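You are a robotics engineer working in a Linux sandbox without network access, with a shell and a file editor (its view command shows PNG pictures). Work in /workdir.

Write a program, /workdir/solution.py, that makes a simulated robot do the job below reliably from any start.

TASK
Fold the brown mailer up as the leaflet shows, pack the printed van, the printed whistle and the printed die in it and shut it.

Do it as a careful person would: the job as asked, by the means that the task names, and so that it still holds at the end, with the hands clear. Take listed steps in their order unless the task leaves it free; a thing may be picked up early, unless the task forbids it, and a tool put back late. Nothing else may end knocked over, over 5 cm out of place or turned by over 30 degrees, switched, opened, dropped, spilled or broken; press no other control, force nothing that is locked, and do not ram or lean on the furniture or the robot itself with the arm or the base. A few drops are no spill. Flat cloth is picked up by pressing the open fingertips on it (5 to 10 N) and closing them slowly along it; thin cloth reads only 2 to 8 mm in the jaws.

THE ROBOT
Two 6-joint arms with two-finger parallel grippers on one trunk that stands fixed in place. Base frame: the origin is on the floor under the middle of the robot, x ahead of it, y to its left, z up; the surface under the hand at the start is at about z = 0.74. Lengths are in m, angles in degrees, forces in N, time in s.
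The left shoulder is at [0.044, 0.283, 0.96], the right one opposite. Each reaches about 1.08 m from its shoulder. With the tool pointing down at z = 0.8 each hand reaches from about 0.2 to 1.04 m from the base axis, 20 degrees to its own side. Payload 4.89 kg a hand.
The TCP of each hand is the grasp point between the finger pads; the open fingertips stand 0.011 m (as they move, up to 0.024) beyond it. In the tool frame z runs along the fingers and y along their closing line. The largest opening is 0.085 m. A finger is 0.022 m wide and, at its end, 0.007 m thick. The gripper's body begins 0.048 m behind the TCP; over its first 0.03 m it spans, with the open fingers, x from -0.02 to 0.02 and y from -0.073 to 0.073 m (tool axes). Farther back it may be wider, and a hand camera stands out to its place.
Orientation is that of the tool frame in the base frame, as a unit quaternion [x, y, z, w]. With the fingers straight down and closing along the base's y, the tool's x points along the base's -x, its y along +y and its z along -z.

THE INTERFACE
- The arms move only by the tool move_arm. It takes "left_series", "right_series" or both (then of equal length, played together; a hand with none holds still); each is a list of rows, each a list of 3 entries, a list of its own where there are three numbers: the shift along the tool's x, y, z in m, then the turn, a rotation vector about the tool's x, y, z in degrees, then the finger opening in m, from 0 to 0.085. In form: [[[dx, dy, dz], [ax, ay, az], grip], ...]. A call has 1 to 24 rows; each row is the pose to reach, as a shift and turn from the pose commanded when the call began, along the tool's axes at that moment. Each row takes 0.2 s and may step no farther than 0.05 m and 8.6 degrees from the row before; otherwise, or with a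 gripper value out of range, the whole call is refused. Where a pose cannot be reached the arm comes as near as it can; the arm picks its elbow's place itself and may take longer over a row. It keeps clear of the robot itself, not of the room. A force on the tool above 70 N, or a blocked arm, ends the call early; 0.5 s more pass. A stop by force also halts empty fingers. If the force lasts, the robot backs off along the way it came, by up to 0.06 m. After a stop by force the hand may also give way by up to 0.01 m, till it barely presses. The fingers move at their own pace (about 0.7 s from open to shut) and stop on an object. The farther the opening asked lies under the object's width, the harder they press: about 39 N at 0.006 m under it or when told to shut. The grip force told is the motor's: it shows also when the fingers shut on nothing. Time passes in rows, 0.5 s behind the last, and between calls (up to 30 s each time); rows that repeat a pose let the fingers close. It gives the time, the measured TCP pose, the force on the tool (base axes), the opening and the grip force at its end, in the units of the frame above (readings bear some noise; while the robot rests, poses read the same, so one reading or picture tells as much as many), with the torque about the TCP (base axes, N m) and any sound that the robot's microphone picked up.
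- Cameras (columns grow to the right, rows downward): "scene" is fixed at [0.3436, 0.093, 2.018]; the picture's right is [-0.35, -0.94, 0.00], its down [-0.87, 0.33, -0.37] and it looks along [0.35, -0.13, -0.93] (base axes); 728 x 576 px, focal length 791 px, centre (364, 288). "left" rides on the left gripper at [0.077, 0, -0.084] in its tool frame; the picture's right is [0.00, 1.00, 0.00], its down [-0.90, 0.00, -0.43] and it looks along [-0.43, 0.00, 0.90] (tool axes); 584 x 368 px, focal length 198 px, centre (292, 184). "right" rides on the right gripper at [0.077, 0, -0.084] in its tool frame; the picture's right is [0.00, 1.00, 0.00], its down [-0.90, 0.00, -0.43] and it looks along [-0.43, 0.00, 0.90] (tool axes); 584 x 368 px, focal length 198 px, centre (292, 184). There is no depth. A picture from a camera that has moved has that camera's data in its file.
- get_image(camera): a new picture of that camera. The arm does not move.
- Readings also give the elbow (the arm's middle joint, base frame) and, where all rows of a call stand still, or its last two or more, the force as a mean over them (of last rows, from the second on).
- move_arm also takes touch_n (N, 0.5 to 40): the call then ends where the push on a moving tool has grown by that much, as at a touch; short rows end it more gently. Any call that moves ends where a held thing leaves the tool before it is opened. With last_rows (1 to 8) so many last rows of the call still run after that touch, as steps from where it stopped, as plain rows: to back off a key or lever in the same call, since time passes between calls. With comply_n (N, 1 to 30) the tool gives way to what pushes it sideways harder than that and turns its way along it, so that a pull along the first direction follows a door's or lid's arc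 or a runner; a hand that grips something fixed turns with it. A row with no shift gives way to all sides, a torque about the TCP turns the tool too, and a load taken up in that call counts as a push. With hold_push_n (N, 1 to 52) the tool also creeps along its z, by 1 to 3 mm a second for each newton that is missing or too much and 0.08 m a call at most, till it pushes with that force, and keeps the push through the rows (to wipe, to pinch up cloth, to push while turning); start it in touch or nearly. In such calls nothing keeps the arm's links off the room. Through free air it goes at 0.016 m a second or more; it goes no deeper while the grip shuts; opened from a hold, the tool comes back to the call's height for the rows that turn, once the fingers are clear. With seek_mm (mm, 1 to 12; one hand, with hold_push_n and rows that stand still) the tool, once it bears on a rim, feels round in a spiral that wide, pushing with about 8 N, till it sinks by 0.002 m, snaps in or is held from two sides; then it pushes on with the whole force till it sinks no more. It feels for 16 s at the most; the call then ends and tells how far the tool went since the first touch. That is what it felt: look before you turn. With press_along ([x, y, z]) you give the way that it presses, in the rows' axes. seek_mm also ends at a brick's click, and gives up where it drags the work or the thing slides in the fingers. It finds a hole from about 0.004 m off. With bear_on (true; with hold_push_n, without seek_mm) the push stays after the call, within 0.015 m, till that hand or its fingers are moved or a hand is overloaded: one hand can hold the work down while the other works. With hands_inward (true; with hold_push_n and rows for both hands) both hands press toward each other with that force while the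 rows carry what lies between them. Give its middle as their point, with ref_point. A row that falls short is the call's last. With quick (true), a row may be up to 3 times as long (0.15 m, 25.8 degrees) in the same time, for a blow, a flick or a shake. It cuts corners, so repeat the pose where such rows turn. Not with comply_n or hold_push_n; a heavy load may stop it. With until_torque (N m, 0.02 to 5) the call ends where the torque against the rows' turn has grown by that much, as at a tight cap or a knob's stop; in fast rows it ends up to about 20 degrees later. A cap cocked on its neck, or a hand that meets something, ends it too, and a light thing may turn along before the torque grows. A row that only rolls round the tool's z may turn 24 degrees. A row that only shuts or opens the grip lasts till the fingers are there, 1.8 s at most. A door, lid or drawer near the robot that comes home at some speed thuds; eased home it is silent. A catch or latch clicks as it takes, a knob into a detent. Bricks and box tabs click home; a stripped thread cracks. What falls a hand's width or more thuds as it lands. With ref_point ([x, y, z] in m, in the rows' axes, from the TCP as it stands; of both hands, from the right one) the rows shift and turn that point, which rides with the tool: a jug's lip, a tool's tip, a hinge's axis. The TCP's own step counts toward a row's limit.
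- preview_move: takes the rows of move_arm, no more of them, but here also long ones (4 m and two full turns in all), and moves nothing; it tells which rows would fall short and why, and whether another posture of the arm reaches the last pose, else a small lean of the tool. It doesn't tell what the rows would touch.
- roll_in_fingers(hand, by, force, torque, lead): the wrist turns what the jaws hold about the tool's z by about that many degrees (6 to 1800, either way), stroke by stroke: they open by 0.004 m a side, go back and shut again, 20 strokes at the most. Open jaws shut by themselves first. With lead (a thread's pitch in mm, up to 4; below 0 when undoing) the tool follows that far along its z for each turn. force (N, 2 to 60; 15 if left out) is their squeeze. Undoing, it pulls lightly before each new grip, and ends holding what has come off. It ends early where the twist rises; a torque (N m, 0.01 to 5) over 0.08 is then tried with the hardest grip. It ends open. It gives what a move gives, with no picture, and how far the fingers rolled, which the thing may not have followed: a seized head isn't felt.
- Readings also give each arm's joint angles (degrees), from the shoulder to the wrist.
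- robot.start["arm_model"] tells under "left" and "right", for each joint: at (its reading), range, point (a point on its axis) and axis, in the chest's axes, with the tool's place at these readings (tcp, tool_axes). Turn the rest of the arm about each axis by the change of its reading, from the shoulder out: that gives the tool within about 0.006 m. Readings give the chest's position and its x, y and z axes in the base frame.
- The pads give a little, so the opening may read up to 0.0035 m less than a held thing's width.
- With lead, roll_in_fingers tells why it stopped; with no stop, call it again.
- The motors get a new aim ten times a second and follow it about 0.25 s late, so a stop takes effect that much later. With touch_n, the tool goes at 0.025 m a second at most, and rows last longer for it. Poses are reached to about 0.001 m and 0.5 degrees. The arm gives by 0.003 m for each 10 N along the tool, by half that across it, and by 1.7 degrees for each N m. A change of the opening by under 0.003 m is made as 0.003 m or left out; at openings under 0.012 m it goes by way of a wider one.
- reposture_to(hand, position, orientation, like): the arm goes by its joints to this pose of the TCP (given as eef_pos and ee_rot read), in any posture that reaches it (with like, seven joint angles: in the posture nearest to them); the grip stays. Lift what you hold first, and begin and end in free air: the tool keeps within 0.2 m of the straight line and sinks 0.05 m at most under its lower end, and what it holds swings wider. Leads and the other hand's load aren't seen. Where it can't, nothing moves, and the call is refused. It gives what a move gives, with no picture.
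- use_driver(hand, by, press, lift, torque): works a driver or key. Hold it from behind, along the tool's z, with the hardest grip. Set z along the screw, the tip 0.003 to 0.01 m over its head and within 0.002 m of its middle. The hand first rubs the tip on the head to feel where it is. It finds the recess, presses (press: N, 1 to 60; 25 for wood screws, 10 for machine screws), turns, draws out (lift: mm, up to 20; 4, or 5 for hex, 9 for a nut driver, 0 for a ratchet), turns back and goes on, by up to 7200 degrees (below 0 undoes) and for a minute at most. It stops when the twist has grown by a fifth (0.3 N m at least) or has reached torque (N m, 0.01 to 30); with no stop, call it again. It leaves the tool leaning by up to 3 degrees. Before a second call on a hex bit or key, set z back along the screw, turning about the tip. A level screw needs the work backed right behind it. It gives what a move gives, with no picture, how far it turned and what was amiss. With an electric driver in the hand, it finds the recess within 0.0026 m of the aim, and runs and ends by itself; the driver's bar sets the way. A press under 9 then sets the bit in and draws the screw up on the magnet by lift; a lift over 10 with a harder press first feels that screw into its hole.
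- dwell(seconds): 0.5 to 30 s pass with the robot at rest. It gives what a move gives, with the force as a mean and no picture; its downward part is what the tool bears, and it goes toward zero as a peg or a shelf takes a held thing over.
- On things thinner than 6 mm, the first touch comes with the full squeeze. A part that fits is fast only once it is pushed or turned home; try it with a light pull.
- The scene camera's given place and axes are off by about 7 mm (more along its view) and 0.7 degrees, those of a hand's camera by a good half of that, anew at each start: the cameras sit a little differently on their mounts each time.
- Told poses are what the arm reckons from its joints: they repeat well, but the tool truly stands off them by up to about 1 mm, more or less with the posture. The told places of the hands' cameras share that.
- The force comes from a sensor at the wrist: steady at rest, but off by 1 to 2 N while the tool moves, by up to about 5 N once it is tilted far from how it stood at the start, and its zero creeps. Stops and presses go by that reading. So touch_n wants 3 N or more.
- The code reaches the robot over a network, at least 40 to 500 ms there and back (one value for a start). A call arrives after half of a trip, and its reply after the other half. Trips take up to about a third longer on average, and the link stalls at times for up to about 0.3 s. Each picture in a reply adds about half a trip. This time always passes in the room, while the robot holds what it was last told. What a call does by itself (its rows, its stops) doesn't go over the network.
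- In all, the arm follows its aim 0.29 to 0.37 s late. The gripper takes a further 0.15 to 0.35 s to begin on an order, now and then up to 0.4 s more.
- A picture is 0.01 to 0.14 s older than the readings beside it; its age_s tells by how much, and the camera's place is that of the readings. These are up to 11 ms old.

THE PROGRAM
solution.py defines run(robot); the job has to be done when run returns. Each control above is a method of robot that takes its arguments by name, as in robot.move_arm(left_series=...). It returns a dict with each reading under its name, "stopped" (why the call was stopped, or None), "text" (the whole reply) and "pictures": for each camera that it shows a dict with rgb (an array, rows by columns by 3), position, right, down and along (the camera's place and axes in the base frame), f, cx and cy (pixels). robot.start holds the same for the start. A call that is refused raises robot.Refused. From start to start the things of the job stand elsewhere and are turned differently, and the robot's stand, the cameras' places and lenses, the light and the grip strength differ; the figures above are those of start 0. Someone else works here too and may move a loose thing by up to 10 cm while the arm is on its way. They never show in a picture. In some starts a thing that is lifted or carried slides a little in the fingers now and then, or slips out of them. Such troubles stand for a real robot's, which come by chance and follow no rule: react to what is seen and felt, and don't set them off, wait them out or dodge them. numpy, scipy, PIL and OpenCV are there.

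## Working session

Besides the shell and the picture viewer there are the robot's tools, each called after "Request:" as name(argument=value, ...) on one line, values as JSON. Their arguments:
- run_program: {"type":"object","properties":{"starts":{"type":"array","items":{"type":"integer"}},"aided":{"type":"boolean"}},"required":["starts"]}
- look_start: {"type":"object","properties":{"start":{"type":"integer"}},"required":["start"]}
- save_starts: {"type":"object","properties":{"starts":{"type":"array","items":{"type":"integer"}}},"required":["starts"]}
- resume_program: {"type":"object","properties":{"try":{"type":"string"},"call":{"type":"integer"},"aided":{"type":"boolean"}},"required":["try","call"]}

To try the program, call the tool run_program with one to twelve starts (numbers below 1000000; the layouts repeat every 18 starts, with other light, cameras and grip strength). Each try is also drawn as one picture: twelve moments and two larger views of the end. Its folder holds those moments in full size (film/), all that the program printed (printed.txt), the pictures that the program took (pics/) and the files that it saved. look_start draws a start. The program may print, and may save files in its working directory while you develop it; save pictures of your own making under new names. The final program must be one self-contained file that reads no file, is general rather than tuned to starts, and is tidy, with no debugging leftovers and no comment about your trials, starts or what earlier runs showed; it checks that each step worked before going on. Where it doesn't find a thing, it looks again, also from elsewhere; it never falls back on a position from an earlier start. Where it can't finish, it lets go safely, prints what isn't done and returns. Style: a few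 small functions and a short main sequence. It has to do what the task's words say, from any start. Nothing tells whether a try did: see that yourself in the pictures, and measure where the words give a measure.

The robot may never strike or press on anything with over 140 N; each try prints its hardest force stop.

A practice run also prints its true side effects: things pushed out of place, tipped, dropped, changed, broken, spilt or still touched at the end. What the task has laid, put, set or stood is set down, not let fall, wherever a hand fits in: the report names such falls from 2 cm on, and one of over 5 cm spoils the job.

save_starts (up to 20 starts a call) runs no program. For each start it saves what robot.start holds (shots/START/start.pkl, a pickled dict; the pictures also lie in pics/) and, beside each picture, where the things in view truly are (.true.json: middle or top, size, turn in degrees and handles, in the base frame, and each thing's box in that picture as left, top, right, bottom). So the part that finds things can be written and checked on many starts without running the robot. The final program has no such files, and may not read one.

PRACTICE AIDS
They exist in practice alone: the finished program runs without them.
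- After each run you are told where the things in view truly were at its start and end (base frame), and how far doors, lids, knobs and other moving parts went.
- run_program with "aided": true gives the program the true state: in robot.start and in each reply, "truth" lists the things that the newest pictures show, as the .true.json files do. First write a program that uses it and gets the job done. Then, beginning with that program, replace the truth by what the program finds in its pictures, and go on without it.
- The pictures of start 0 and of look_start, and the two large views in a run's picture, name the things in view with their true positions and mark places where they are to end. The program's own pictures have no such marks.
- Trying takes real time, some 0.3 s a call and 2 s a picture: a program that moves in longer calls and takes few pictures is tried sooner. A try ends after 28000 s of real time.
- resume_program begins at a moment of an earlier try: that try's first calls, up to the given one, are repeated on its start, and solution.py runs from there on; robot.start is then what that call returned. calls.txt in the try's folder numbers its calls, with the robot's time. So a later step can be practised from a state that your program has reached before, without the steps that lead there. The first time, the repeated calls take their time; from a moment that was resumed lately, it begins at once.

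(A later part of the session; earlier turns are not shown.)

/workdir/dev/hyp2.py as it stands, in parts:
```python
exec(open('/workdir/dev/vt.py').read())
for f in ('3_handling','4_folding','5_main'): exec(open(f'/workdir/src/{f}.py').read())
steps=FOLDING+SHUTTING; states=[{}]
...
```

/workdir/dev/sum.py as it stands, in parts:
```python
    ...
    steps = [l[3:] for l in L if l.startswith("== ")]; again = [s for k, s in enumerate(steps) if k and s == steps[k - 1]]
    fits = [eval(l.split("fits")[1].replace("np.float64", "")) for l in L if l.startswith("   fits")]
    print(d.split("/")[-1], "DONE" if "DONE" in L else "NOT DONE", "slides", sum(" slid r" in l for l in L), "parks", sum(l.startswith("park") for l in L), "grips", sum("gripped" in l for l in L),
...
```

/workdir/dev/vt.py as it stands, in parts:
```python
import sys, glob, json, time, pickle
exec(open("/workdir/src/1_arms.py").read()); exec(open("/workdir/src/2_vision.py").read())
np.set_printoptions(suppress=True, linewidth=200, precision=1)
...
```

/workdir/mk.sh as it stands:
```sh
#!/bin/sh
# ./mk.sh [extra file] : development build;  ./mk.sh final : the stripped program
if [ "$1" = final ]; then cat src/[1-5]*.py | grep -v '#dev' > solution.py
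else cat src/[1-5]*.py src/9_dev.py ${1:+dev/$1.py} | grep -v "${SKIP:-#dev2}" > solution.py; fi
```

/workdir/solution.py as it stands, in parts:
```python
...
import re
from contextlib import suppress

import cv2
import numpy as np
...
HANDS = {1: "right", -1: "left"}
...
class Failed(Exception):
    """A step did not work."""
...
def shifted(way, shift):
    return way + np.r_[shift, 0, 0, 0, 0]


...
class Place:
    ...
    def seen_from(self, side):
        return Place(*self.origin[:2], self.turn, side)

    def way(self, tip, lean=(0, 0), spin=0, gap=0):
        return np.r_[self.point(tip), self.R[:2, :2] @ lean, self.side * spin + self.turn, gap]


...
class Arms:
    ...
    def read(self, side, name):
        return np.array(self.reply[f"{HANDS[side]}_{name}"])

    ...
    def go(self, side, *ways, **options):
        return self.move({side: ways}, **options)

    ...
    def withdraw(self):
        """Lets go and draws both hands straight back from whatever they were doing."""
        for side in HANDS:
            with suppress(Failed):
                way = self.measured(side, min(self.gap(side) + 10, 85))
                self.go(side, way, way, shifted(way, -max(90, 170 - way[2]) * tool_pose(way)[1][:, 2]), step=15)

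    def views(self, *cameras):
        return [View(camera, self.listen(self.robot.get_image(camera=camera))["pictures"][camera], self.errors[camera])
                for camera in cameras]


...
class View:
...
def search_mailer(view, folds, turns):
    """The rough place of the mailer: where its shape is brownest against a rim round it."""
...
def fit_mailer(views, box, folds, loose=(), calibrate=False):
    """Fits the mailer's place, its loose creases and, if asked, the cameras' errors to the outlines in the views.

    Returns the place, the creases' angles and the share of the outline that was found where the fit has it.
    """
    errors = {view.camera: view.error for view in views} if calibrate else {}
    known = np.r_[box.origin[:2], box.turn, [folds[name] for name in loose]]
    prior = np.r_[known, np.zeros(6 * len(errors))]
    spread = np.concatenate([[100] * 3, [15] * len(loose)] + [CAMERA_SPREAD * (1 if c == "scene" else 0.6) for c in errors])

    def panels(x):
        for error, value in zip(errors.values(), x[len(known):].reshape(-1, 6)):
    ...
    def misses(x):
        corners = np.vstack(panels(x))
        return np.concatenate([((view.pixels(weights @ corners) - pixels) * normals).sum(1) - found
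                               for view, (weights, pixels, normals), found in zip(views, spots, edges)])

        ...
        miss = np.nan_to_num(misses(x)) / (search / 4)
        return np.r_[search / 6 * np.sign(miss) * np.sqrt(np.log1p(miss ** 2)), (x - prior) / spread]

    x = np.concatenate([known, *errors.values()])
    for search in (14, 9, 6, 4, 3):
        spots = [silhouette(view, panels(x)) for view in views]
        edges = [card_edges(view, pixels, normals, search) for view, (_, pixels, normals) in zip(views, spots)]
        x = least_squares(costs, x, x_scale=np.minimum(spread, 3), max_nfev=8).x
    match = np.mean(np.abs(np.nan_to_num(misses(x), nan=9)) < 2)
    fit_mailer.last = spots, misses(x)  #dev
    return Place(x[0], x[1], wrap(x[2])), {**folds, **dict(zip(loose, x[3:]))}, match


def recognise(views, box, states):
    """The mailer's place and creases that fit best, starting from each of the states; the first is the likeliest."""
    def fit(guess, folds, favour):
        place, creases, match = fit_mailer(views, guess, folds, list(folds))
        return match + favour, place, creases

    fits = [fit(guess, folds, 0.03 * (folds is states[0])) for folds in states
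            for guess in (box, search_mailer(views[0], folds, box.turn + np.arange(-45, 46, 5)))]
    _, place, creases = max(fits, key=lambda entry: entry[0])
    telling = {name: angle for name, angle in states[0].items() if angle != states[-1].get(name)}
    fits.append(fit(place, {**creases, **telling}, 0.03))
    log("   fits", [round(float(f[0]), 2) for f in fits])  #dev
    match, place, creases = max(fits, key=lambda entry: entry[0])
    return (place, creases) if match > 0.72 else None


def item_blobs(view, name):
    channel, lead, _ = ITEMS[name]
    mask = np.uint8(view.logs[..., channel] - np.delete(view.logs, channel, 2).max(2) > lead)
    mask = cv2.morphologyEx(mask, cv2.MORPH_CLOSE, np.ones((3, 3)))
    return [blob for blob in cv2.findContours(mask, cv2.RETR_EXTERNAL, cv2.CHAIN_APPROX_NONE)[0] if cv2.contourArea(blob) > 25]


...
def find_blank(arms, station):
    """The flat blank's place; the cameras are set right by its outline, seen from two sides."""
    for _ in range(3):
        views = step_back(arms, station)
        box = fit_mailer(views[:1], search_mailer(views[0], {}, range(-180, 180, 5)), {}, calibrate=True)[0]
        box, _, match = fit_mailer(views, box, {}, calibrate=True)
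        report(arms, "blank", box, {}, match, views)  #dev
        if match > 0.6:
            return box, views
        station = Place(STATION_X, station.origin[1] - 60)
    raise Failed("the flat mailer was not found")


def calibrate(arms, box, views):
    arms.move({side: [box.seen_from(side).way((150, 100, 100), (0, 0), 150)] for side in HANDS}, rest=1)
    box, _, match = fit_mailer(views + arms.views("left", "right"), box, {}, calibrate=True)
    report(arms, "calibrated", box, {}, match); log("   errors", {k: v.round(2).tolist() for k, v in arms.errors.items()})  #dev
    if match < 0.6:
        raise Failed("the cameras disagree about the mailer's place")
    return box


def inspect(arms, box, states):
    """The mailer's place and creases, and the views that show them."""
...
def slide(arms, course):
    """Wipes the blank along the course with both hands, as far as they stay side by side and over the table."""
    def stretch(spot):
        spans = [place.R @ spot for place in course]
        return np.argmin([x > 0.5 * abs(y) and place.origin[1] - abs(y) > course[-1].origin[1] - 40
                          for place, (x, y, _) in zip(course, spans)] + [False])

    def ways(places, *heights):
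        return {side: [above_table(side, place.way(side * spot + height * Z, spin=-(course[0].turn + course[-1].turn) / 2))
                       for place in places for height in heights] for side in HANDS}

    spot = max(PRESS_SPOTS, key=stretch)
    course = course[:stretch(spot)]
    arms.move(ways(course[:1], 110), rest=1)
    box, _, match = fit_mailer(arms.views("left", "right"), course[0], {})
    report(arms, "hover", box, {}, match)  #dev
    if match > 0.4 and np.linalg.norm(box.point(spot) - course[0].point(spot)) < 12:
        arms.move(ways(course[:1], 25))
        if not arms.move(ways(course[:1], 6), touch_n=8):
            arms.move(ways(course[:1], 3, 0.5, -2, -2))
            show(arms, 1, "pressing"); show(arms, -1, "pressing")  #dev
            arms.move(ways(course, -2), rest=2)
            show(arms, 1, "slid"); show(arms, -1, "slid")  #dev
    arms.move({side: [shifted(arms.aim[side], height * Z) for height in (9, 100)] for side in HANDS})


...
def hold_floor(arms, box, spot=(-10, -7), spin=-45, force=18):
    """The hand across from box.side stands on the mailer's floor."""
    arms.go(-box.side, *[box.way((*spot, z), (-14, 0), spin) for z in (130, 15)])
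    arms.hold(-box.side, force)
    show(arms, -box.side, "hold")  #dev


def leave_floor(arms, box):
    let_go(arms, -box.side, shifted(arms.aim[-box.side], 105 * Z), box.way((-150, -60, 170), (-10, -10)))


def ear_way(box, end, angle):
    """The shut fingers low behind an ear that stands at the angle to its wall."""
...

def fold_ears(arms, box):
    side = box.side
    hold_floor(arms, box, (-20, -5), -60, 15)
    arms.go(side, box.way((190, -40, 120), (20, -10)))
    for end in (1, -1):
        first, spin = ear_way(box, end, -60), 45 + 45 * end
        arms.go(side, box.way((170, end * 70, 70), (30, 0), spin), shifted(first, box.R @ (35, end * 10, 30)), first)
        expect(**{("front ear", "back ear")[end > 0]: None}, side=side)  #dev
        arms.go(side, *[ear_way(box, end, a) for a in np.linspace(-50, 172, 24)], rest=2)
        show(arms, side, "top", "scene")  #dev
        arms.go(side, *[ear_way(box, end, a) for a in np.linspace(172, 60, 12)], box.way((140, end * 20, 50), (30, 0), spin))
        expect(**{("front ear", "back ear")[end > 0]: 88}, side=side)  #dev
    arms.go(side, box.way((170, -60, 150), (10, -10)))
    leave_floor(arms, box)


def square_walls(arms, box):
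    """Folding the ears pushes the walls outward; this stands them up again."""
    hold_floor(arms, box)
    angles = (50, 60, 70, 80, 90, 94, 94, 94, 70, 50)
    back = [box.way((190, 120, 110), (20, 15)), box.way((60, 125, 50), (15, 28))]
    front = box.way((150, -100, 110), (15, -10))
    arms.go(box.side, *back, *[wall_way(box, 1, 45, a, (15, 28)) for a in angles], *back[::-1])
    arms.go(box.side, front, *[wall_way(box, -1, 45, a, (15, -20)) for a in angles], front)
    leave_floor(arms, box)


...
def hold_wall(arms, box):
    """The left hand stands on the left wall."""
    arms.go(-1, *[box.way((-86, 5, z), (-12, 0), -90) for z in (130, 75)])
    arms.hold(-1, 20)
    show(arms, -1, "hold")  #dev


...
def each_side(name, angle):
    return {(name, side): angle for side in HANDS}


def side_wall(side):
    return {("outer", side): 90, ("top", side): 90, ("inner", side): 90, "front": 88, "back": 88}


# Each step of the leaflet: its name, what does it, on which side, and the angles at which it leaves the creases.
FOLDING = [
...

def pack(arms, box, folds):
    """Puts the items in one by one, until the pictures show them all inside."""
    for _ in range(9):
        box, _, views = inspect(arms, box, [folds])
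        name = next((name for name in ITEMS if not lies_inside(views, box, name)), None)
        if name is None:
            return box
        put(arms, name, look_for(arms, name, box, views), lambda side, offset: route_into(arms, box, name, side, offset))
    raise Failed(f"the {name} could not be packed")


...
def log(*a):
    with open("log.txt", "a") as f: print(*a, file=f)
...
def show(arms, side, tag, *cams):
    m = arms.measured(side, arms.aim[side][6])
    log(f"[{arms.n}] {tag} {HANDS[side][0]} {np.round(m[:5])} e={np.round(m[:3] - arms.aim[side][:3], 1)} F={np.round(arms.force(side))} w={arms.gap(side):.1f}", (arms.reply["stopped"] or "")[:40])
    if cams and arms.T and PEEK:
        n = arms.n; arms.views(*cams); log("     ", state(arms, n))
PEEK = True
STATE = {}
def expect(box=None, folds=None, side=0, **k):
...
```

```bash
cd /workdir; cat > dev/ed.py <<'E'
import re
def sub(f,a,b,n=1):
    s=open(f).read(); assert s.count(a)==n,(f,a,s.count(a)); open(f,'w').write(s.replace(a,b))
def between(f,a,b,new):
    s=open(f).read(); i=s.index(a); j=s.index(b,i+1) if b else len(s); open(f,'w').write(s[:i]+new+s[j:])
A,V,H,F,M,D=[f'/workdir/src/{n}.py' for n in ('1_arms','2_vision','3_handling','4_folding','5_main','9_dev')]
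E
python - <<'E'
exec(open('/workdir/dev/ed.py').read())
sub(F,'''    """The left hand stands on the left wall."""
    arms.go(-1, *[box.way((-86, 5, z), (-12, 0), -90) for z in (130, 75)])''','''    """The left hand stands on the left wall, with its fingers apart so that the mailer cannot turn."""
    arms.go(-1, *[box.way((-86, 0, z), (-12, 0), -90, 62) for z in (130, 75)])''')
between(F,'def fold_ears(','def square_walls(','''def fold_ear(arms, box, end):
    side, first, spin = box.side, ear_way(box, end, -60), 45 + 45 * end
    hold_floor(arms, box, (-20, -5), -60, 15)
    arms.go(side, box.way((175, end * 70, 80), (30, 0), spin), shifted(first, box.R @ (22, end * 30, 30)), first, step=25)
    arms.go(side, *[ear_way(box, end, a) for a in np.linspace(-50, 172, 24)], rest=2)
    show(arms, side, "top", "scene")  #dev
    arms.go(side, *[ear_way(box, end, a) for a in np.linspace(172, 60, 12)], box.way((140, end * 20, 50), (30, 0), spin),
            box.way((180, -40, 150), (10, -10)))
    leave_floor(arms, box)


''')
sub(V,'''    Returns the place, the creases' angles and the share of the outline that was found where the fit has it.''','''    Returns the place, the creases' angles and, for each spot of the outline, whether it was found where the fit has it.''')
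sub(V,'''    match = np.mean(np.abs(np.nan_to_num(misses(x), nan=9)) < 2)
''','''    hits = np.abs(np.nan_to_num(misses(x), nan=9)) < 2
''')
sub(V,'**dict(zip(loose, x[3:]))}, match','**dict(zip(loose, x[3:]))}, hits')
between(V,'def recognise(','def item_blobs(','''def recognise(views, box, states):
    """The mailer's place and creases that fit best, starting from each of the states; the first is the likeliest."""
    def fit(guess, folds, likely):
        place, creases, hits = fit_mailer(views, guess, folds, list(folds))
        return hits.sum() - (~hits).sum() + 20 * likely, hits.mean(), place, creases

    fits = [fit(guess, folds, folds is states[0]) for folds in states
            for guess in (box, search_mailer(views[0], folds, box.turn + np.arange(-45, 46, 5)))]
    *_, place, creases = max(fits, key=lambda entry: entry[0])
    telling = {name: angle for name, angle in states[0].items() if angle != states[-1].get(name)}
    fits.append(fit(place, {**creases, **telling}, True))
    log("   fits", [round(float(f[1]), 2) for f in fits], [int(f[0]) for f in fits])  #dev
    _, match, place, creases = max(fits, key=lambda entry: entry[0])
    return (place, creases) if match > 0.7 else None


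''')
sub(H,'box, _, match = fit_mailer','box, _, hits = fit_mailer',3)
sub(H,'box, {}, match','box, {}, hits.mean()',3)
sub(H,'if match > 0.6','if hits.mean() > 0.6'); sub(H,'if match < 0.6','if hits.mean() < 0.6'); sub(H,'if match > 0.4','if hits.mean() > 0.4')
between(M,'# Each step of the leaflet','def pack(','''def ear(name, side, end):
    wall = {1: "back", -1: "front"}[end]
    return f"folding the {name} {wall} ear", partial(fold_ear, end=end), side, {(f"{wall} ear", side): 88, wall: 76}


# Each step of the leaflet: its name, what does it, on which side, and the angles at which it leaves the creases.
# The first of these creases is the one that tells whether the step worked.
FOLDING = [
    ("raising the back wall", fold_back_wall, 1, {"back": 85, "lid": -4, "tuck": 5, **each_side("back ear", -35)}),
    ("raising the front wall", fold_front_wall, 1, {"front": 84, **each_side("front ear", -35)}),
    *[ear(name, side, end) for side, name in HANDS.items() for end in (1, -1)],
    ("squaring the walls", square_walls, 1, {"front": 85, "back": 83, "lid": -8}),
    ("raising the right wall", raise_side_flap, 1, {("outer", 1): 44, ("inner", 1): 20}),
    ("rolling the right wall over", fold_side, 1, side_wall(1)),
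    ("raising the left wall", raise_side_flap, -1, {("outer", -1): 44, ("inner", -1): 20}),
    ("rolling the left wall over", fold_side, -1, side_wall(-1)),
]
SHUTTING = [
    ("folding the right wing", fold_wing, 1, {("wing", 1): 92, "lid": 0}),
    ("folding the left wing", fold_wing, -1, {("wing", -1): 92, "lid": 0}),
    ("folding the tuck flap", fold_tuck, 1, {"tuck": 60, "lid": -7}),
    ("shutting the lid", shut_lid, 1, {"lid": 90, "tuck": 89}),
]


def attempt(arms, name, step, box):
    """Whether the step ran through without trouble."""
    try:
        step(arms, box)
        return True
    except Failed as trouble:
        log("TROUBLE", arms.n, trouble)  #dev
        print(f"Trouble in {name}: {trouble}")
        arms.withdraw()
        return False


def work_through(arms, box, folds, steps):
    """Does each step, and again until the pictures show its crease as it should be and any tab has clicked."""
    for name, step, side, result in steps:
        before, folds, clicks, crease = folds, {**folds, **result}, arms.clicks, next(iter(result))
        halfway = {key: (before.get(key, 0) + angle) / 2 for key, angle in folds.items()}
        for repeats in range(4):
            log("==", name)  #dev
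            trusted = attempt(arms, name, step, box.seen_from(side)) or repeats > 0
            box, seen, _ = inspect(arms, box, [folds, halfway, before])
            latched = step is not fold_side or arms.clicks > clicks
            if trusted and latched and abs(seen.get(crease, 0) - folds[crease]) < 20:
                break
        else:
            raise Failed(f"{name} did not work")
    return box, folds


''')
sub(A,'from contextlib import suppress\n','from contextlib import suppress\nfrom functools import partial\n')
s=open(F).read(); s=re.sub(r'    +expect\(.*#dev\n','',s); open(F,'w').write(s)
between(D,'STATE = {}',None,'')
sub('/workdir/dev/sum.py','''eval(l.split("fits")[1].replace("np.float64", ""))''','''eval(l.split("fits")[1].split("]")[0] + "]")''')
E
./mk.sh; python -c "import ast;ast.parse(open('solution.py').read())"; grep -n "expect\|match" solution.py; sed -n '/== folding the right ears/,/== squaring/p' runs/058_start117/log.txt | grep -A0 "SEEN\|bw=" | cut -c1-150
```

```text
413:    _, match, place, creases = max(fits, key=lambda entry: entry[0])
414:    return (place, creases) if match > 0.7 else None
1058:def report(arms, tag, box, folds, match, views=()):
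1059:    log(f"[{arms.n}] t={arms.reply['clock']} SEEN {box.origin[:2].round(1)} {box.turn:.1f} m={match:.2f}", " ".join(f"{short(k)}={v:.0f}" for k, v in folds.items()))
      bw=80 fw=85 lbe=-41 lfe=-36 l=-2 rbe=169 rfe=-36 tf=-1? | 24 649 -1 tilt 0
--
      bw=80 fw=76 lbe=-40 lfe=-36 l=-2 rbe=92 rfe=168 tf=-1? | 24 649 -1 tilt 0
--
[184] t=370.2 SEEN [ 22.4 650.3] -0.9 m=1.00 b=81 l=-3 t=-0 rbe=95 lbe=-42 f=78 rfe=89 lfe=-38
     true bw=80? fw=76? lbe=-40? lfe=-36 l=-2? rbe=92 rfe=93 tf=-1? | 23 649 -1 tilt 0
--
      bw=69 fw=76 lbe=165 lfe=-36 l=-3 rbe=92 rfe=93 tf=-1? | 23 649 -1 tilt 0
--
      bw=69 fw=76 lbe=90 lfe=166 l=-3 rbe=92 rfe=93 tf=-1? | 24 649 -1 tilt 0
--
[207] t=430.8 SEEN [ 22.8 651.2] -1.1 m=1.00 b=71 l=-5 t=1 rbe=96 lbe=94 f=78 rfe=89 lfe=89
     true bw=69? fw=76? lbe=90? lfe=92 l=-3? rbe=92 rfe=93 tf=-1? | 24 649 -1 tilt 0
```

```bash
cd /workdir; python - <<'E'
exec(open('/workdir/dev/ed.py').read())
between(M,'def ear(','# Each step of','')
sub(M,'''    *[ear(name, side, end) for side, name in HANDS.items() for end in (1, -1)],
''','''    ("folding the right back ear", partial(fold_ear, end=1), 1, {("back ear", 1): 90, "back": 80}),
    ("folding the right front ear", partial(fold_ear, end=-1), 1, {("front ear", 1): 90, "front": 76}),
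    ("folding the left back ear", partial(fold_ear, end=1), -1, {("back ear", -1): 90, "back": 70}),
    ("folding the left front ear", partial(fold_ear, end=-1), -1, {("front ear", -1): 90}),
''')
E
./mk.sh; python -c "import ast;ast.parse(open('solution.py').read())"
```

```text
(no output)
```

Request:
run_program(starts=[110,111,112,114], aided=true)

```text
start 110: the program ran to its end; ended at 985 s after 515 calls; force stops 0; side effects: none; picture: runs/059_start110/film.png
truly, at the start (base frame, m): brown mailer middle [0.763, 0.078, 0.741], turned -107.0 degrees; printed van middle [0.825, -0.125, 0.75], turned -96.0 degrees; brown mailer inside top [0.767, 0.077, 0.743], turned -107.0 degrees; printed whistle middle [0.935, -0.259, 0.748], turned -44.0 degrees; printed die middle [1.004, 0.273, 0.75], turned 161.0 degrees; brown mailer left front ear middle [0.718, 0.2, 0.741], turned to -0.0 degrees (shut 90.0, open 0.0); brown mailer front wall middle [0.687, 0.102, 0.741], turned to 0.0 degrees (shut 90.0, open 0.0); brown mailer left outer wall middle [0.797, 0.186, 0.741], turned to -0.0 degrees (shut 90.0, open 0.0); brown mailer left wall top middle [0.807, 0.217, 0.741], turned to -0.0 degrees (shut 90.0, open 0.0); brown mailer left inner wall middle [0.816, 0.247, 0.741], turned to -0.0 degrees (shut 90.0, open 0.0); nozzle middle [0.775, 0.385, 0.761], turned -90.0 degrees; brown mailer right front ear middle [0.657, 0.004, 0.741], turned to -0.0 degrees (shut 90.0, open 0.0); brown mailer right inner wall middle [0.711, -0.09, 0.741], turned to -0.0 degrees (shut 90.0, open 0.0); nozzle holder middle [0.771, 0.385, 0.749], turned -90.0 degrees; brown mailer right wall top middle [0.72, -0.06, 0.741], turned to -0.0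 degrees (shut 90.0, open 0.0); brown mailer left back ear middle [0.869, 0.152, 0.741], turned to 0.0 degrees (shut 90.0, open 0.0)
truly, at the end (base frame, m): brown mailer middle [0.651, -0.041, 0.741], turned -94.0 degrees; brown mailer right wall top middle [0.646, -0.121, 0.799], turned to 92.4 degrees (shut 90.0, open 0.0); brown mailer left wall top middle [0.657, 0.039, 0.799], turned to 93.3 degrees (shut 90.0, open 0.0); brown mailer right outer wall middle [0.646, -0.125, 0.771], turned to 89.5 degrees (shut 90.0, open 0.0); brown mailer left outer wall middle [0.657, 0.042, 0.771], turned to 89.5 degrees (shut 90.0, open 0.0); brown mailer right lid wing middle [0.648, -0.113, 0.777], turned to 91.6 degrees (shut 90.0, open 0.0); brown mailer left lid wing middle [0.658, 0.03, 0.777], turned to 91.9 degrees (shut 90.0, open 0.0); brown mailer right inner wall middle [0.647, -0.117, 0.771], turned to 86.8 degrees (shut 90.0, open 0.0); brown mailer left inner wall middle [0.656, 0.035, 0.771], turned to 85.9 degrees (shut 90.0, open 0.0); brown mailer lid middle [0.653, -0.041, 0.798], turned to 91.1 degrees (shut 90.0, open 0.0); brown mailer tuck flap middle [0.603, -0.038, 0.772], turned to 88.4 degrees (shut 90.0, open 0.0); brown mailer front wall middle [0.6, -0.038, 0.77], turned to 89.7 degrees (shut 90.0, open 0.0); brown mailer back wall middle [0.703, -0.045, 0.771], turned to 90.3 degrees (shut 90.0, open 0.0); nozzle middle [0.775, 0.385, 0.761], turned -90.0 degrees; nozzle holder middle [0.771, 0.385, 0.749], turned -90.0 degrees; silicone sock middle [0.715, 0.52, 0.757], turned 0.0 degrees
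truly, parts that move: brown mailer left front ear turns from 90 (shut) to 0 (open) degrees: -0 at the start, -72.4 to 167.3 on the way, 89.4 at the end; brown mailer front wall turns from 90 (shut) to 0 (open) degrees: 0 at the start, 0 to 159.6 on the way, 89.7 at the end; brown mailer left outer wall turns from 90 (shut) to 0 (open) degrees: -0 at the start, -0.1 to 90.5 on the way, 89.5 at the end; brown mailer left wall top turns from 90 (shut) to 0 (open) degrees: -0 at the start, -0 to 97.6 on the way, 93.3 at the end; brown mailer left inner wall turns from 90 (shut) to 0 (open) degrees: -0 at the start, -0 to 108.7 on the way, 85.9 at the end; brown mailer right front ear turns from 90 (shut) to 0 (open) degrees: -0 at the start, -72.4 to 167.7 on the way, 89.4 at the end; brown mailer right inner wall turns from 90 (shut) to 0 (open) degrees: -0 at the start, -0 to 110.9 on the way, 86.8 at the end; brown mailer right wall top turns from 90 (shut) to 0 (open) degrees: -0 at the start, -0 to 95.2 on the way, 92.4 at the end

start 111: the program ran to its end; ended at 1171 s after 519 calls; force stops 0; side effects: none; picture: runs/059_start111/film.png
truly, at the start (base frame, m): brown mailer middle [0.787, 0.043, 0.741], turned -131.0 degrees; printed van middle [0.898, -0.298, 0.75], turned 14.0 degrees; brown mailer inside top [0.79, 0.04, 0.743], turned -131.0 degrees; printed whistle middle [0.713, -0.202, 0.748], turned -96.0 degrees; printed die middle [0.968, 0.118, 0.75], turned -2.0 degrees; nozzle middle [0.775, 0.385, 0.761], turned -90.0 degrees; nozzle holder middle [0.771, 0.385, 0.749], turned -90.0 degrees; brown mailer left front ear middle [0.794, 0.172, 0.741], turned to -0.0 degrees (shut 90.0, open 0.0); brown mailer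 front wall middle [0.726, 0.095, 0.741], turned to 0.0 degrees (shut 90.0, open 0.0); brown mailer left outer wall middle [0.861, 0.127, 0.741], turned to -0.0 degrees (shut 90.0, open 0.0); brown mailer left wall top middle [0.882, 0.152, 0.741], turned to -0.0 degrees (shut 90.0, open 0.0); brown mailer left inner wall middle [0.903, 0.176, 0.741], turned to -0.0 degrees (shut 90.0, open 0.0); silicone sock middle [0.715, 0.52, 0.757], turned 0.0 degrees; brown mailer right front ear middle [0.66, 0.017, 0.741], turned to -0.0 degrees (shut 90.0, open 0.0); brown mailer right inner wall middle [0.671, -0.09, 0.741], turned to -0.0 degrees (shut 90.0, open 0.0); brown mailer left back ear middle [0.914, 0.068, 0.741], turned to 0.0 degrees (shut 90.0, open 0.0)
truly, at the end (base frame, m): brown mailer middle [0.654, -0.029, 0.741], turned -91.0 degrees; brown mailer right wall top middle [0.652, -0.109, 0.799], turned to 92.1 degrees (shut 90.0, open 0.0); brown mailer left wall top middle [0.656, 0.051, 0.799], turned to 91.5 degrees (shut 90.0, open 0.0); brown mailer right outer wall middle [0.652, -0.113, 0.771], turned to 89.5 degrees (shut 90.0, open 0.0); brown mailer left outer wall middle [0.656, 0.054, 0.771], turned to 89.5 degrees (shut 90.0, open 0.0); brown mailer right lid wing middle [0.654, -0.099, 0.777], turned to 94.6 degrees (shut 90.0, open 0.0); brown mailer right inner wall middle [0.652, -0.106, 0.771], turned to 87.1 degrees (shut 90.0, open 0.0); brown mailer left lid wing middle [0.657, 0.041, 0.777], turned to 94.7 degrees (shut 90.0, open 0.0); brown mailer left inner wall middle [0.656, 0.047, 0.771], turned to 87.8 degrees (shut 90.0, open 0.0); brown mailer lid middle [0.655, -0.029, 0.798], turned to 91.0 degrees (shut 90.0, open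 0.0); brown mailer tuck flap middle [0.605, -0.028, 0.771], turned to 88.6 degrees (shut 90.0, open 0.0); brown mailer front wall middle [0.602, -0.028, 0.77], turned to 89.4 degrees (shut 90.0, open 0.0); brown mailer back wall middle [0.705, -0.03, 0.771], turned to 90.6 degrees (shut 90.0, open 0.0); nozzle middle [0.775, 0.385, 0.761], turned -90.0 degrees; nozzle holder middle [0.771, 0.385, 0.749], turned -90.0 degrees; silicone sock middle [0.715, 0.52, 0.757], turned 0.0 degrees
truly, parts that move: brown mailer left front ear turns from 90 (shut) to 0 (open) degrees: -0 at the start, -73.8 to 167.8 on the way, 89.4 at the end; brown mailer front wall turns from 90 (shut) to 0 (open) degrees: 0 at the start, 0 to 159.9 on the way, 89.4 at the end; brown mailer left outer wall turns from 90 (shut) to 0 (open) degrees: -0 at the start, -0 to 90.5 on the way, 89.5 at the end; brown mailer left wall top turns from 90 (shut) to 0 (open) degrees: -0 at the start, -0 to 98 on the way, 91.5 at the end; brown mailer left inner wall turns from 90 (shut) to 0 (open) degrees: -0 at the start, -0 to 107.2 on the way, 87.8 at the end; brown mailer right front ear turns from 90 (shut) to 0 (open) degrees: -0 at the start, -73.8 to 165.8 on the way, 89.4 at the end; brown mailer right inner wall turns from 90 (shut) to 0 (open) degrees: -0 at the start, -0 to 108.7 on the way, 87.1 at the end; brown mailer left back ear turns from 90 (shut) to 0 (open) degrees: 0 at the start, -78.8 to 166.2 on the way, 89.4 at the end

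start 112: the program ran to its end; ended at 1081 s after 522 calls; force stops 0; side effects: none; picture: runs/059_start112/film.png
truly, at the start (base frame, m): brown mailer middle [0.748, 0.084, 0.741], turned -136.0 degrees; printed van middle [0.967, -0.177, 0.75], turned 146.0 degrees; brown mailer inside top [0.751, 0.081, 0.743], turned -136.0 degrees; printed whistle middle [0.76, -0.237, 0.748], turned -69.0 degrees; printed die middle [0.994, 0.209, 0.75], turned 32.0 degrees; brown mailer right lid wing middle [0.792, -0.096, 0.741], turned to 0.0 degrees (shut 90.0, open 0.0); brown mailer front wall middle [0.692, 0.141, 0.741], turned to 0.0 degrees (shut 90.0, open 0.0); brown mailer right front ear middle [0.62, 0.069, 0.741], turned to -0.0 degrees (shut 90.0, open 0.0); brown mailer right back ear middle [0.73, -0.044, 0.741], turned to 0.0 degrees (shut 90.0, open 0.0); brown mailer right inner wall middle [0.621, -0.039, 0.741], turned to -0.0 degrees (shut 90.0, open 0.0); brown mailer left front ear middle [0.767, 0.212, 0.741], turned to -0.0 degrees (shut 90.0, open 0.0); brown mailer right wall top middle [0.644, -0.017, 0.741], turned to -0.0 degrees (shut 90.0, open 0.0); brown mailer right outer wall middle [0.667, 0.006, 0.741], turned to -0.0 degrees (shut 90.0, open 0.0); brown mailer tuck flap middle [0.911, -0.085, 0.741], turned to -0.0 degrees (shut 90.0, open 0.0); brown mailer lid middle [0.859, -0.031, 0.741], turned to -0.0 degrees (shut 90.0, open 0.0); nozzle middle [0.775, 0.385, 0.761], turned -90.0 degrees
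truly, at the end (base frame, m): brown mailer left wall top middle [0.65, 0.046, 0.799], turned to 91.6 degrees (shut 90.0, open 0.0); brown mailer right wall top middle [0.652, -0.114, 0.799], turned to 92.7 degrees (shut 90.0, open 0.0); brown mailer left outer wall middle [0.65, 0.05, 0.771], turned to 89.5 degrees (shut 90.0, open 0.0); brown mailer right outer wall middle [0.652, -0.117, 0.771], turned to 89.5 degrees (shut 90.0, open 0.0); brown mailer left lid wing middle [0.651, 0.037, 0.777], turned to 93.2 degrees (shut 90.0, open 0.0); brown mailer right lid wing middle [0.653, -0.105, 0.777], turned to 92.9 degrees (shut 90.0, open 0.0); brown mailer left inner wall middle [0.65, 0.043, 0.771], turned to 87.7 degrees (shut 90.0, open 0.0); brown mailer right inner wall middle [0.652, -0.11, 0.771], turned to 86.5 degrees (shut 90.0, open 0.0); brown mailer lid middle [0.652, -0.034, 0.798], turned to 91.0 degrees (shut 90.0, open 0.0); brown mailer tuck flap middle [0.602, -0.034, 0.772], turned to 88.6 degrees (shut 90.0, open 0.0); brown mailer front wall middle [0.599, -0.035, 0.77], turned to 89.7 degrees (shut 90.0, open 0.0); brown mailer back wall middle [0.702, -0.033, 0.771], turned to 90.5 degrees (shut 90.0, open 0.0); nozzle middle [0.775, 0.385, 0.761], turned -90.0 degrees; nozzle holder middle [0.771, 0.385, 0.749], turned -90.0 degrees; silicone sock middle [0.715, 0.52, 0.757], turned 0.0 degrees
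truly, parts that move: brown mailer right lid wing turns from 90 (shut) to 0 (open) degrees: 0 at the start, 0 to 172 on the way, 92.9 at the end; brown mailer front wall turns from 90 (shut) to 0 (open) degrees: 0 at the start, 0 to 159.5 on the way, 89.7 at the end; brown mailer right front ear turns from 90 (shut) to 0 (open) degrees: -0 at the start, -72.5 to 166.4 on the way, 89.4 at the end; brown mailer right back ear turns from 90 (shut) to 0 (open) degrees: 0 at the start, -78.9 to 167.4 on the way, 89.4 at the end; brown mailer right inner wall turns from 90 (shut) to 0 (open) degrees: -0 at the start, -0 to 111.3 on the way, 86.5 at the end; brown mailer left front ear turns from 90 (shut) to 0 (open) degrees: -0 at the start, -72.5 to 167 on the way, 89.4 at the end; brown mailer right wall top turns from 90 (shut) to 0 (open) degrees: -0 at the start, -0 to 95.1 on the way, 92.7 at the end; brown mailer right outer wall turns from 90 (shut) to 0 (open) degrees: -0 at the start, -0.1 to 90.6 on the way, 89.5 at the end

start 114: the program ran to its end; ended at 992 s after 523 calls; force stops 0; side effects: none; picture: runs/059_start114/film.png
truly, at the start (base frame, m): brown mailer middle [0.726, 0.013, 0.741], turned -123.0 degrees; printed van middle [0.977, -0.257, 0.75], turned 63.0 degrees; brown mailer inside top [0.729, 0.011, 0.743], turned -123.0 degrees; printed whistle middle [0.993, -0.097, 0.748], turned -63.0 degrees; printed die middle [0.877, 0.254, 0.75], turned -30.0 degrees; brown mailer right inner wall middle [0.63, -0.135, 0.741], turned to -0.0 degrees (shut 90.0, open 0.0); brown mailer right wall top middle [0.647, -0.109, 0.741], turned to -0.0 degrees (shut 90.0, open 0.0); brown mailer right back ear middle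 [0.737, -0.116, 0.741], turned to 0.0 degrees (shut 90.0, open 0.0); brown mailer right outer wall middle [0.665, -0.081, 0.741], turned to -0.0 degrees (shut 90.0, open 0.0); brown mailer right lid wing middle [0.81, -0.151, 0.741], turned to 0.0 degrees (shut 90.0, open 0.0); brown mailer right front ear middle [0.604, -0.03, 0.741], turned to -0.0 degrees (shut 90.0, open 0.0); brown mailer left front ear middle [0.715, 0.142, 0.741], turned to -0.0 degrees (shut 90.0, open 0.0); nozzle middle [0.775, 0.385, 0.761], turned -90.0 degrees; brown mailer front wall middle [0.658, 0.057, 0.741], turned to 0.0 degrees (shut 90.0, open 0.0); nozzle holder middle [0.771, 0.385, 0.749], turned -90.0 degrees; brown mailer back wall middle [0.794, -0.03, 0.741], turned to -0.0 degrees (shut 90.0, open 0.0)
truly, at the end (base frame, m): brown mailer left wall top middle [0.679, 0.041, 0.799], turned to 92.6 degrees (shut 90.0, open 0.0); brown mailer right wall top middle [0.654, -0.118, 0.799], turned to 91.9 degrees (shut 90.0, open 0.0); brown mailer left outer wall middle [0.679, 0.044, 0.771], turned to 89.5 degrees (shut 90.0, open 0.0); brown mailer right outer wall middle [0.653, -0.121, 0.771], turned to 89.5 degrees (shut 90.0, open 0.0); brown mailer right lid wing middle [0.657, -0.109, 0.777], turned to 91.6 degrees (shut 90.0, open 0.0); brown mailer left lid wing middle [0.679, 0.032, 0.777], turned to 91.9 degrees (shut 90.0, open 0.0); brown mailer right inner wall middle [0.654, -0.114, 0.771], turned to 87.4 degrees (shut 90.0, open 0.0); brown mailer left inner wall middle [0.678, 0.037, 0.771], turned to 86.7 degrees (shut 90.0, open 0.0); brown mailer lid middle [0.667, -0.039, 0.798], turned to 91.1 degrees (shut 90.0, open 0.0); brown mailer tuck flap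 middle [0.618, -0.031, 0.771], turned to 88.4 degrees (shut 90.0, open 0.0); brown mailer front wall middle [0.615, -0.031, 0.77], turned to 89.5 degrees (shut 90.0, open 0.0); brown mailer back wall middle [0.717, -0.047, 0.771], turned to 90.4 degrees (shut 90.0, open 0.0); nozzle middle [0.775, 0.385, 0.761], turned -90.0 degrees; nozzle holder middle [0.771, 0.385, 0.749], turned -90.0 degrees
truly, parts that move: brown mailer right inner wall turns from 90 (shut) to 0 (open) degrees: -0 at the start, -0 to 114.7 on the way, 87.4 at the end; brown mailer right wall top turns from 90 (shut) to 0 (open) degrees: -0 at the start, -0 to 95.1 on the way, 91.9 at the end; brown mailer right back ear turns from 90 (shut) to 0 (open) degrees: 0 at the start, -78.8 to 168.7 on the way, 89.4 at the end; brown mailer right outer wall turns from 90 (shut) to 0 (open) degrees: -0 at the start, -0.1 to 90.6 on the way, 89.5 at the end; brown mailer right lid wing turns from 90 (shut) to 0 (open) degrees: 0 at the start, 0 to 172 on the way, 91.6 at the end; brown mailer right front ear turns from 90 (shut) to 0 (open) degrees: -0 at the start, -73.1 to 166.7 on the way, 89.4 at the end; brown mailer left front ear turns from 90 (shut) to 0 (open) degrees: -0 at the start, -73.1 to 166.7 on the way, 89.4 at the end; brown mailer front wall turns from 90 (shut) to 0 (open) degrees: 0 at the start, 0 to 159.8 on the way, 89.5 at the end
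Trouble in raising the back wall: the flap's edge was not felt
```

```bash
cd /workdir; python dev/sum.py 59 | cut -c1-260
```

```text
059_start110 DONE slides 3 parks 1 grips 4 rolls 4 clicks 2 again ['shutting the lid', 'shutting the lid'] min fit 0.82
      bw=90 fw=90 lbe=89? lfe=89? liw=86 llw=92 low=90 lwt=93 l=91 rbe=89? rfe=89? riw=87 rlw=92 row=90 rwt=92 tf=88 | 41 651 -4 tilt 0 
059_start111 DONE slides 3 parks 2 grips 5 rolls 4 clicks 2 again ['shutting the lid'] min fit 0.8
      bw=91 fw=89 lbe=89? lfe=89? liw=88 llw=95 low=90 lwt=92 l=91 rbe=89? rfe=89? riw=87 rlw=95 row=90 rwt=92 tf=89 | 29 654 -1 tilt 0 
059_start112 DONE slides 4 parks 2 grips 5 rolls 4 clicks 2 again ['shutting the lid'] min fit 0.79
      bw=90 fw=90 lbe=89? lfe=89? liw=88 llw=93 low=90 lwt=92 l=91 rbe=89? rfe=89? riw=86 rlw=93 row=90 rwt=93 tf=89 | 34 651 1 tilt 0 
059_start114 DONE slides 3 parks 1 grips 4 rolls 4 clicks 2 again ['raising the back wall', 'shutting the lid'] min fit 0.75
     TROUBLE 99 the flap's edge was not felt
      bw=90 fw=90 lbe=89? lfe=89? liw=87 llw=92 low=90 lwt=93 l=91 rbe=89? rfe=89? riw=87 rlw=92 row=90 rwt=92 tf=88 | 39 666 -9 tilt 0 Trouble in raising the back wall: the flap's edge was not felt
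```

```bash
cd /workdir; for r in 110 111 114; do sed -n '/== shutting/,$p' runs/059_start$r/log.txt | grep -v "^   fits\|holding" | cut -c1-170 | sed 's/lbe=89. lfe=89. liw=8. //; s/rbe=89. rfe=89. riw=8. //; s/rbe=.*rw=/rw=/' | head -24; echo; done; sed -n '/== shutting/,$p' runs/057_start115/log.txt | cut -c1-170
```

```text
== shutting the lid
[452] hold l [-64. 668.  58. -13.   0.] e=[0.  0.4 8.6] F=[-1. -2. 20.] w=63.9 
   resumed after stopped in row 7 (right hand): the held thing left the tool;
[456] 53 r [ 21. 645.  98.  -2. -26.] e=[0.3 0.7 0.7] F=[-0. -1.  2.] w=28.6 
      bw=90 fw=90 llw=92 low=90 lwt=93 l=69 rlw=92 row=90? rwt=94 tf=52 | 46 677 -18 tilt 0
[458] 72 r [ 20. 634.  75.  -2. -34.] e=[0.  0.8 0.1] F=[-0. -1.  1.] w=28.6 
      bw=90? fw=90 llw=92 low=90 lwt=93 l=77 rlw=92 row=90 rwt=94 tf=57 | 47 680 -18 tilt 0
[462] home r [ 20. 627.  63.  -0.  -0.] e=[0.3 1.4 5.5] F=[ 2. -2. 13.] w=0.0 
      bw=91 fw=90 llw=92 low=90 lwt=93 l=86 rlw=92 row=90? rwt=93 tf=36 | 41 661 -9 tilt 0
[469] t=890.9 SEEN [ 39.8 650.2] -4.3 m=1.00 b=92 l=31 t=57 rw=95 lw=98
     true bw=91 fw=91 llw=92 low=90 lwt=93 l=32 rlw=92 row=90 rwt=93 tf=47 | 40 649 -4 tilt 0
== shutting the lid
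[475] hold l [-45. 657.  58. -12.   1.] e=[0.6 0.4 9.5] F=[-0. -3. 21.] w=63.9 
[478] 53 r [ 38. 631. 100.  -2. -25.] e=[-0.2 -1.5  2.3] F=[-0. -5.  3.] w=29.6 
      bw=87 fw=91 llw=92 low=90 lwt=93 l=59 rlw=92 row=90? rwt=93 tf=114 | 41 650 -4 tilt 0
[480] 72 r [ 38. 620.  77.  -3. -34.] e=[ 0.2 -1.9  1.9] F=[-1. -4.  2.] w=29.6 
      bw=88 fw=91 llw=92 low=90 lwt=93 l=74 rlw=92 row=90 rwt=93 tf=105 | 41 650 -4 tilt 0
[484] home r [ 37. 615.  64.   0.  -0.] e=[0.2 0.3 5.6] F=[ 1. -2. 12.] w=0.0 
      bw=91 fw=91 llw=92 low=90 lwt=93 l=87 rlw=92 row=90 rwt=93 tf=39 | 41 651 -4 tilt 0
   resumed after stopped in row 2 (left hand): the held thing left the tool; 
[492] t=937.2 SEEN [ 40.2 651.5] -4.0 m=1.00 b=92 l=35 t=51 rw=95 lw=82
     true bw=91 fw=91 llw=92 low=90 lwt=93 l=36 rlw=92 row=90 rwt=93 tf=51 | 41 651 -4 tilt 0
== shutting the lid
[498] hold l [-45. 658.  58. -12.   1.] e=[0.4 0.8 8.5] F=[-2. -1. 19.] w=63.9 

== shutting the lid
[478] hold l [-68. 668.  58. -12.   0.] e=[0.5 0.7 9.2] F=[ 1. -1. 20.] w=65.6 
   resumed after stopped in row 7 (left hand): the held thing left the tool; 
[483] 53 r [ 17. 647.  98.  -1. -25.] e=[0.3 0.2 0.2] F=[ 1. -1.  0.] w=28.4 
      bw=90 fw=90 llw=95 low=90 lwt=91 l=62 rlw=95 row=90? rwt=92 tf=76 | 28 684 -2 tilt 0
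[485] 72 r [ 17. 636.  75.  -1. -34.] e=[0.1 0.4 0. ] F=[ 1. -1.  0.] w=28.7 
      bw=90? fw=90 llw=95 low=90 lwt=91 l=75 rlw=95 row=90 rwt=92 tf=66 | 28 685 -2 tilt 0
[489] home r [ 16. 630.  64.   0.  -1.] e=[0.2 1.5 5.9] F=[ 1.  0. 12.] w=0.0 
      bw=91 fw=91 llw=95 low=90 lwt=91 l=86 rlw=95 row=90? rwt=92 tf=43 | 27 663 -2 tilt 0
[496] t=1112.6 SEEN [ 28.4 655.4] -1.4 m=1.00 b=93 l=32 t=54 rw=84 lw=102
     true bw=91? fw=91 llw=95 low=90 lwt=91 l=34 rlw=95 row=90 rwt=92 tf=54 | 29 653 -1 tilt 0
== shutting the lid
[502] hold l [-57. 659.  58. -13.   0.] e=[0.8 0.8 9.6] F=[-0. -2. 22.] w=66.0 
[505] 53 r [ 28. 636.  98.  -0. -26.] e=[-0.3 -1.4  0.6] F=[ 2. -4.  1.] w=29.6 
      bw=88 fw=91 llw=95 low=90 lwt=91 l=56 rlw=95 row=90? rwt=92 tf=119 | 29 654 -1 tilt 0
[507] 72 r [ 27. 626.  76.  -1. -35.] e=[-0.2 -0.9  1.2] F=[ 2. -4.  1.] w=30.8 
      bw=88 fw=91 llw=95 low=90 lwt=92 l=72 rlw=95 row=90? rwt=92 tf=110 | 29 654 -1 tilt 0
[511] home r [ 28. 620.  59.   0.  -0.] e=[0.3 0.2 0.6] F=[1. 1. 2.] w=0.0 
      bw=91 fw=89 llw=95 low=90 lwt=92 l=91 rlw=95 row=90? rwt=92 tf=88 | 29 654 -1 tilt 0
   resumed after stopped in row 2 (left hand): the held thing left the tool; 
[519] t=1168.6 SEEN [ 28.2 656.1] -1.4 m=1.00 b=91 l=88 t=83 rw=86 lw=90
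     true bw=91 fw=89 llw=95 low=90 lwt=92 l=91 rlw=95 row=90 rwt=92 tf=89 | 29 654 -1 tilt 0
DONE

== shutting the lid
[483] hold l [-65. 659.  59. -12.   1.] e=[0.3 0.1 8.8] F=[-0. -2. 19.] w=63.1 
   resumed after stopped in row 8 (left hand): the held thing left the tool; 
[487] 53 r [ 20. 636.  98.  -1. -25.] e=[ 0.1 -0.3  0.7] F=[ 2. -0.  1.] w=29.3 
      bw=90 fw=90 llw=92 low=90 lwt=94 l=70 rlw=92 row=90? rwt=92 tf=48 | 31 668 -5 tilt 0
[489] 72 r [ 19. 626.  75.  -2. -34.] e=[-0.4  0.1  0.2] F=[2. 2. 0.] w=28.8 
      bw=91 fw=90 llw=92 low=90 lwt=93 l=82 rlw=92 row=90? rwt=92 tf=48 | 32 670 -4 tilt 0
[493] home r [ 19. 619.  64.  -0.  -0.] e=[-0.2  0.9  5.6] F=[ 1.  0. 12.] w=0.0 
      bw=91 fw=90 llw=92 low=90 lwt=93 l=87 rlw=92 row=90? rwt=92 tf=27 | 38 665 -10 tilt 0
[500] t=945.4 SEEN [ 38.4 666.3] -9.6 m=1.00 b=93 l=32 t=54 rw=72 lw=100
     true bw=91? fw=90 llw=92 low=90 lwt=93 l=33 rlw=92 row=90 rwt=92 tf=41 | 38 664 -10 tilt 0
== shutting the lid
[506] hold l [-46. 682.  59. -12.   2.] e=[0.7 0.9 9.7] F=[-1. -2. 20.] w=63.6 
[509] 53 r [ 35. 647. 100.  -4. -25.] e=[-0.2 -2.4  2.5] F=[ 1. -5.  2.] w=30.0 
      bw=86 fw=90 llw=92 low=90 lwt=92 l=65 rlw=92 row=90? rwt=92 tf=106 | 39 666 -9 tilt 0
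[511] 72 r [ 34. 636.  76.  -6. -34.] e=[ 0.1 -2.2  1.7] F=[ 3. -3.  1.] w=29.5 
      bw=87 fw=90 llw=92 low=90 lwt=92 l=79 rlw=92 row=90? rwt=92 tf=98 | 39 667 -9 tilt 0
[515] home r [ 32. 631.  59.   0.  -0.] e=[-0.5 -0.   0.6] F=[1. 0. 1.] w=0.0 
      bw=90 fw=90 llw=92 low=90 lwt=93 l=91 rlw=92 row=90? rwt=92 tf=88 | 39 667 -9 tilt 0
   resumed after stopped in row 2 (left hand): the held thing left the tool; 
[523] t=991.5 SEEN [ 38.9 668.3] -9.3 m=1.00 b=90 l=88 t=88 rw=86 lw=92
     true bw=90 fw=90 llw=92 low=90 lwt=93 l=91 rlw=92 row=90 rwt=92 tf=88 | 39 666 -9 tilt 0
DONE

== shutting the lid
[473] hold l [-52. 712.  60. -33.  -2.] e=[-0.3  0.6  9.6] F=[-3. -1. 21.] w=0.0 
[476] 53 r [ 30. 690.  99.   1. -25.] e=[-0.1 -1.8  1.2] F=[ 0. -3.  2.] w=28.8 
      bw=89 fw=90 lbe=90? lfe=90? liw=99 llw=92 low=90 lwt=80 l=55 rbe=89? rfe=89? riw=86 rlw=93 row=90? rwt=93 tf=118 | 30 709 2 tilt 0
[478] 72 r [ 30. 680.  76.   1. -35.] e=[-0.2 -1.6  1.8] F=[ 0. -2.  3.] w=29.6 
      bw=89? fw=90 lbe=90? lfe=90? liw=99 llw=92 low=90 lwt=80 l=71 rbe=89? rfe=89? riw=86 rlw=93 row=90 rwt=93 tf=110 | 30 709 2 tilt 0
[482] home r [ 31. 673.  59.  -0.   0.] e=[ 0.2 -0.4  1.1] F=[1. 0. 2.] w=0.0 
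      bw=90 fw=90 lbe=90? lfe=90? liw=99 llw=92 low=90 lwt=80 l=92 rbe=89? rfe=89? riw=86 rlw=93 row=90? rwt=93 tf=88 | 31 710 2 tilt 0
   fits [0.97, 0.98, 0.78, 0.88, 0.7, 0.71]
[489] t=991.3 SEEN [ 37.7 710.4] 2.4 m=1.00 b=90 l=88 t=86 rbe=84 lbe=82 f=86 rfe=83 lfe=81 ro=97 ri=102 rt=86 lo=95 li=94 lt=93 rw=91 lw=87
     true bw=90 fw=90 lbe=90? lfe=90? liw=99 llw=92 low=90 lwt=80 l=91 rbe=89? rfe=89? riw=86 rlw=93 row=90 rwt=93 tf=88 | 38 709 2 tilt 0
DONE
```

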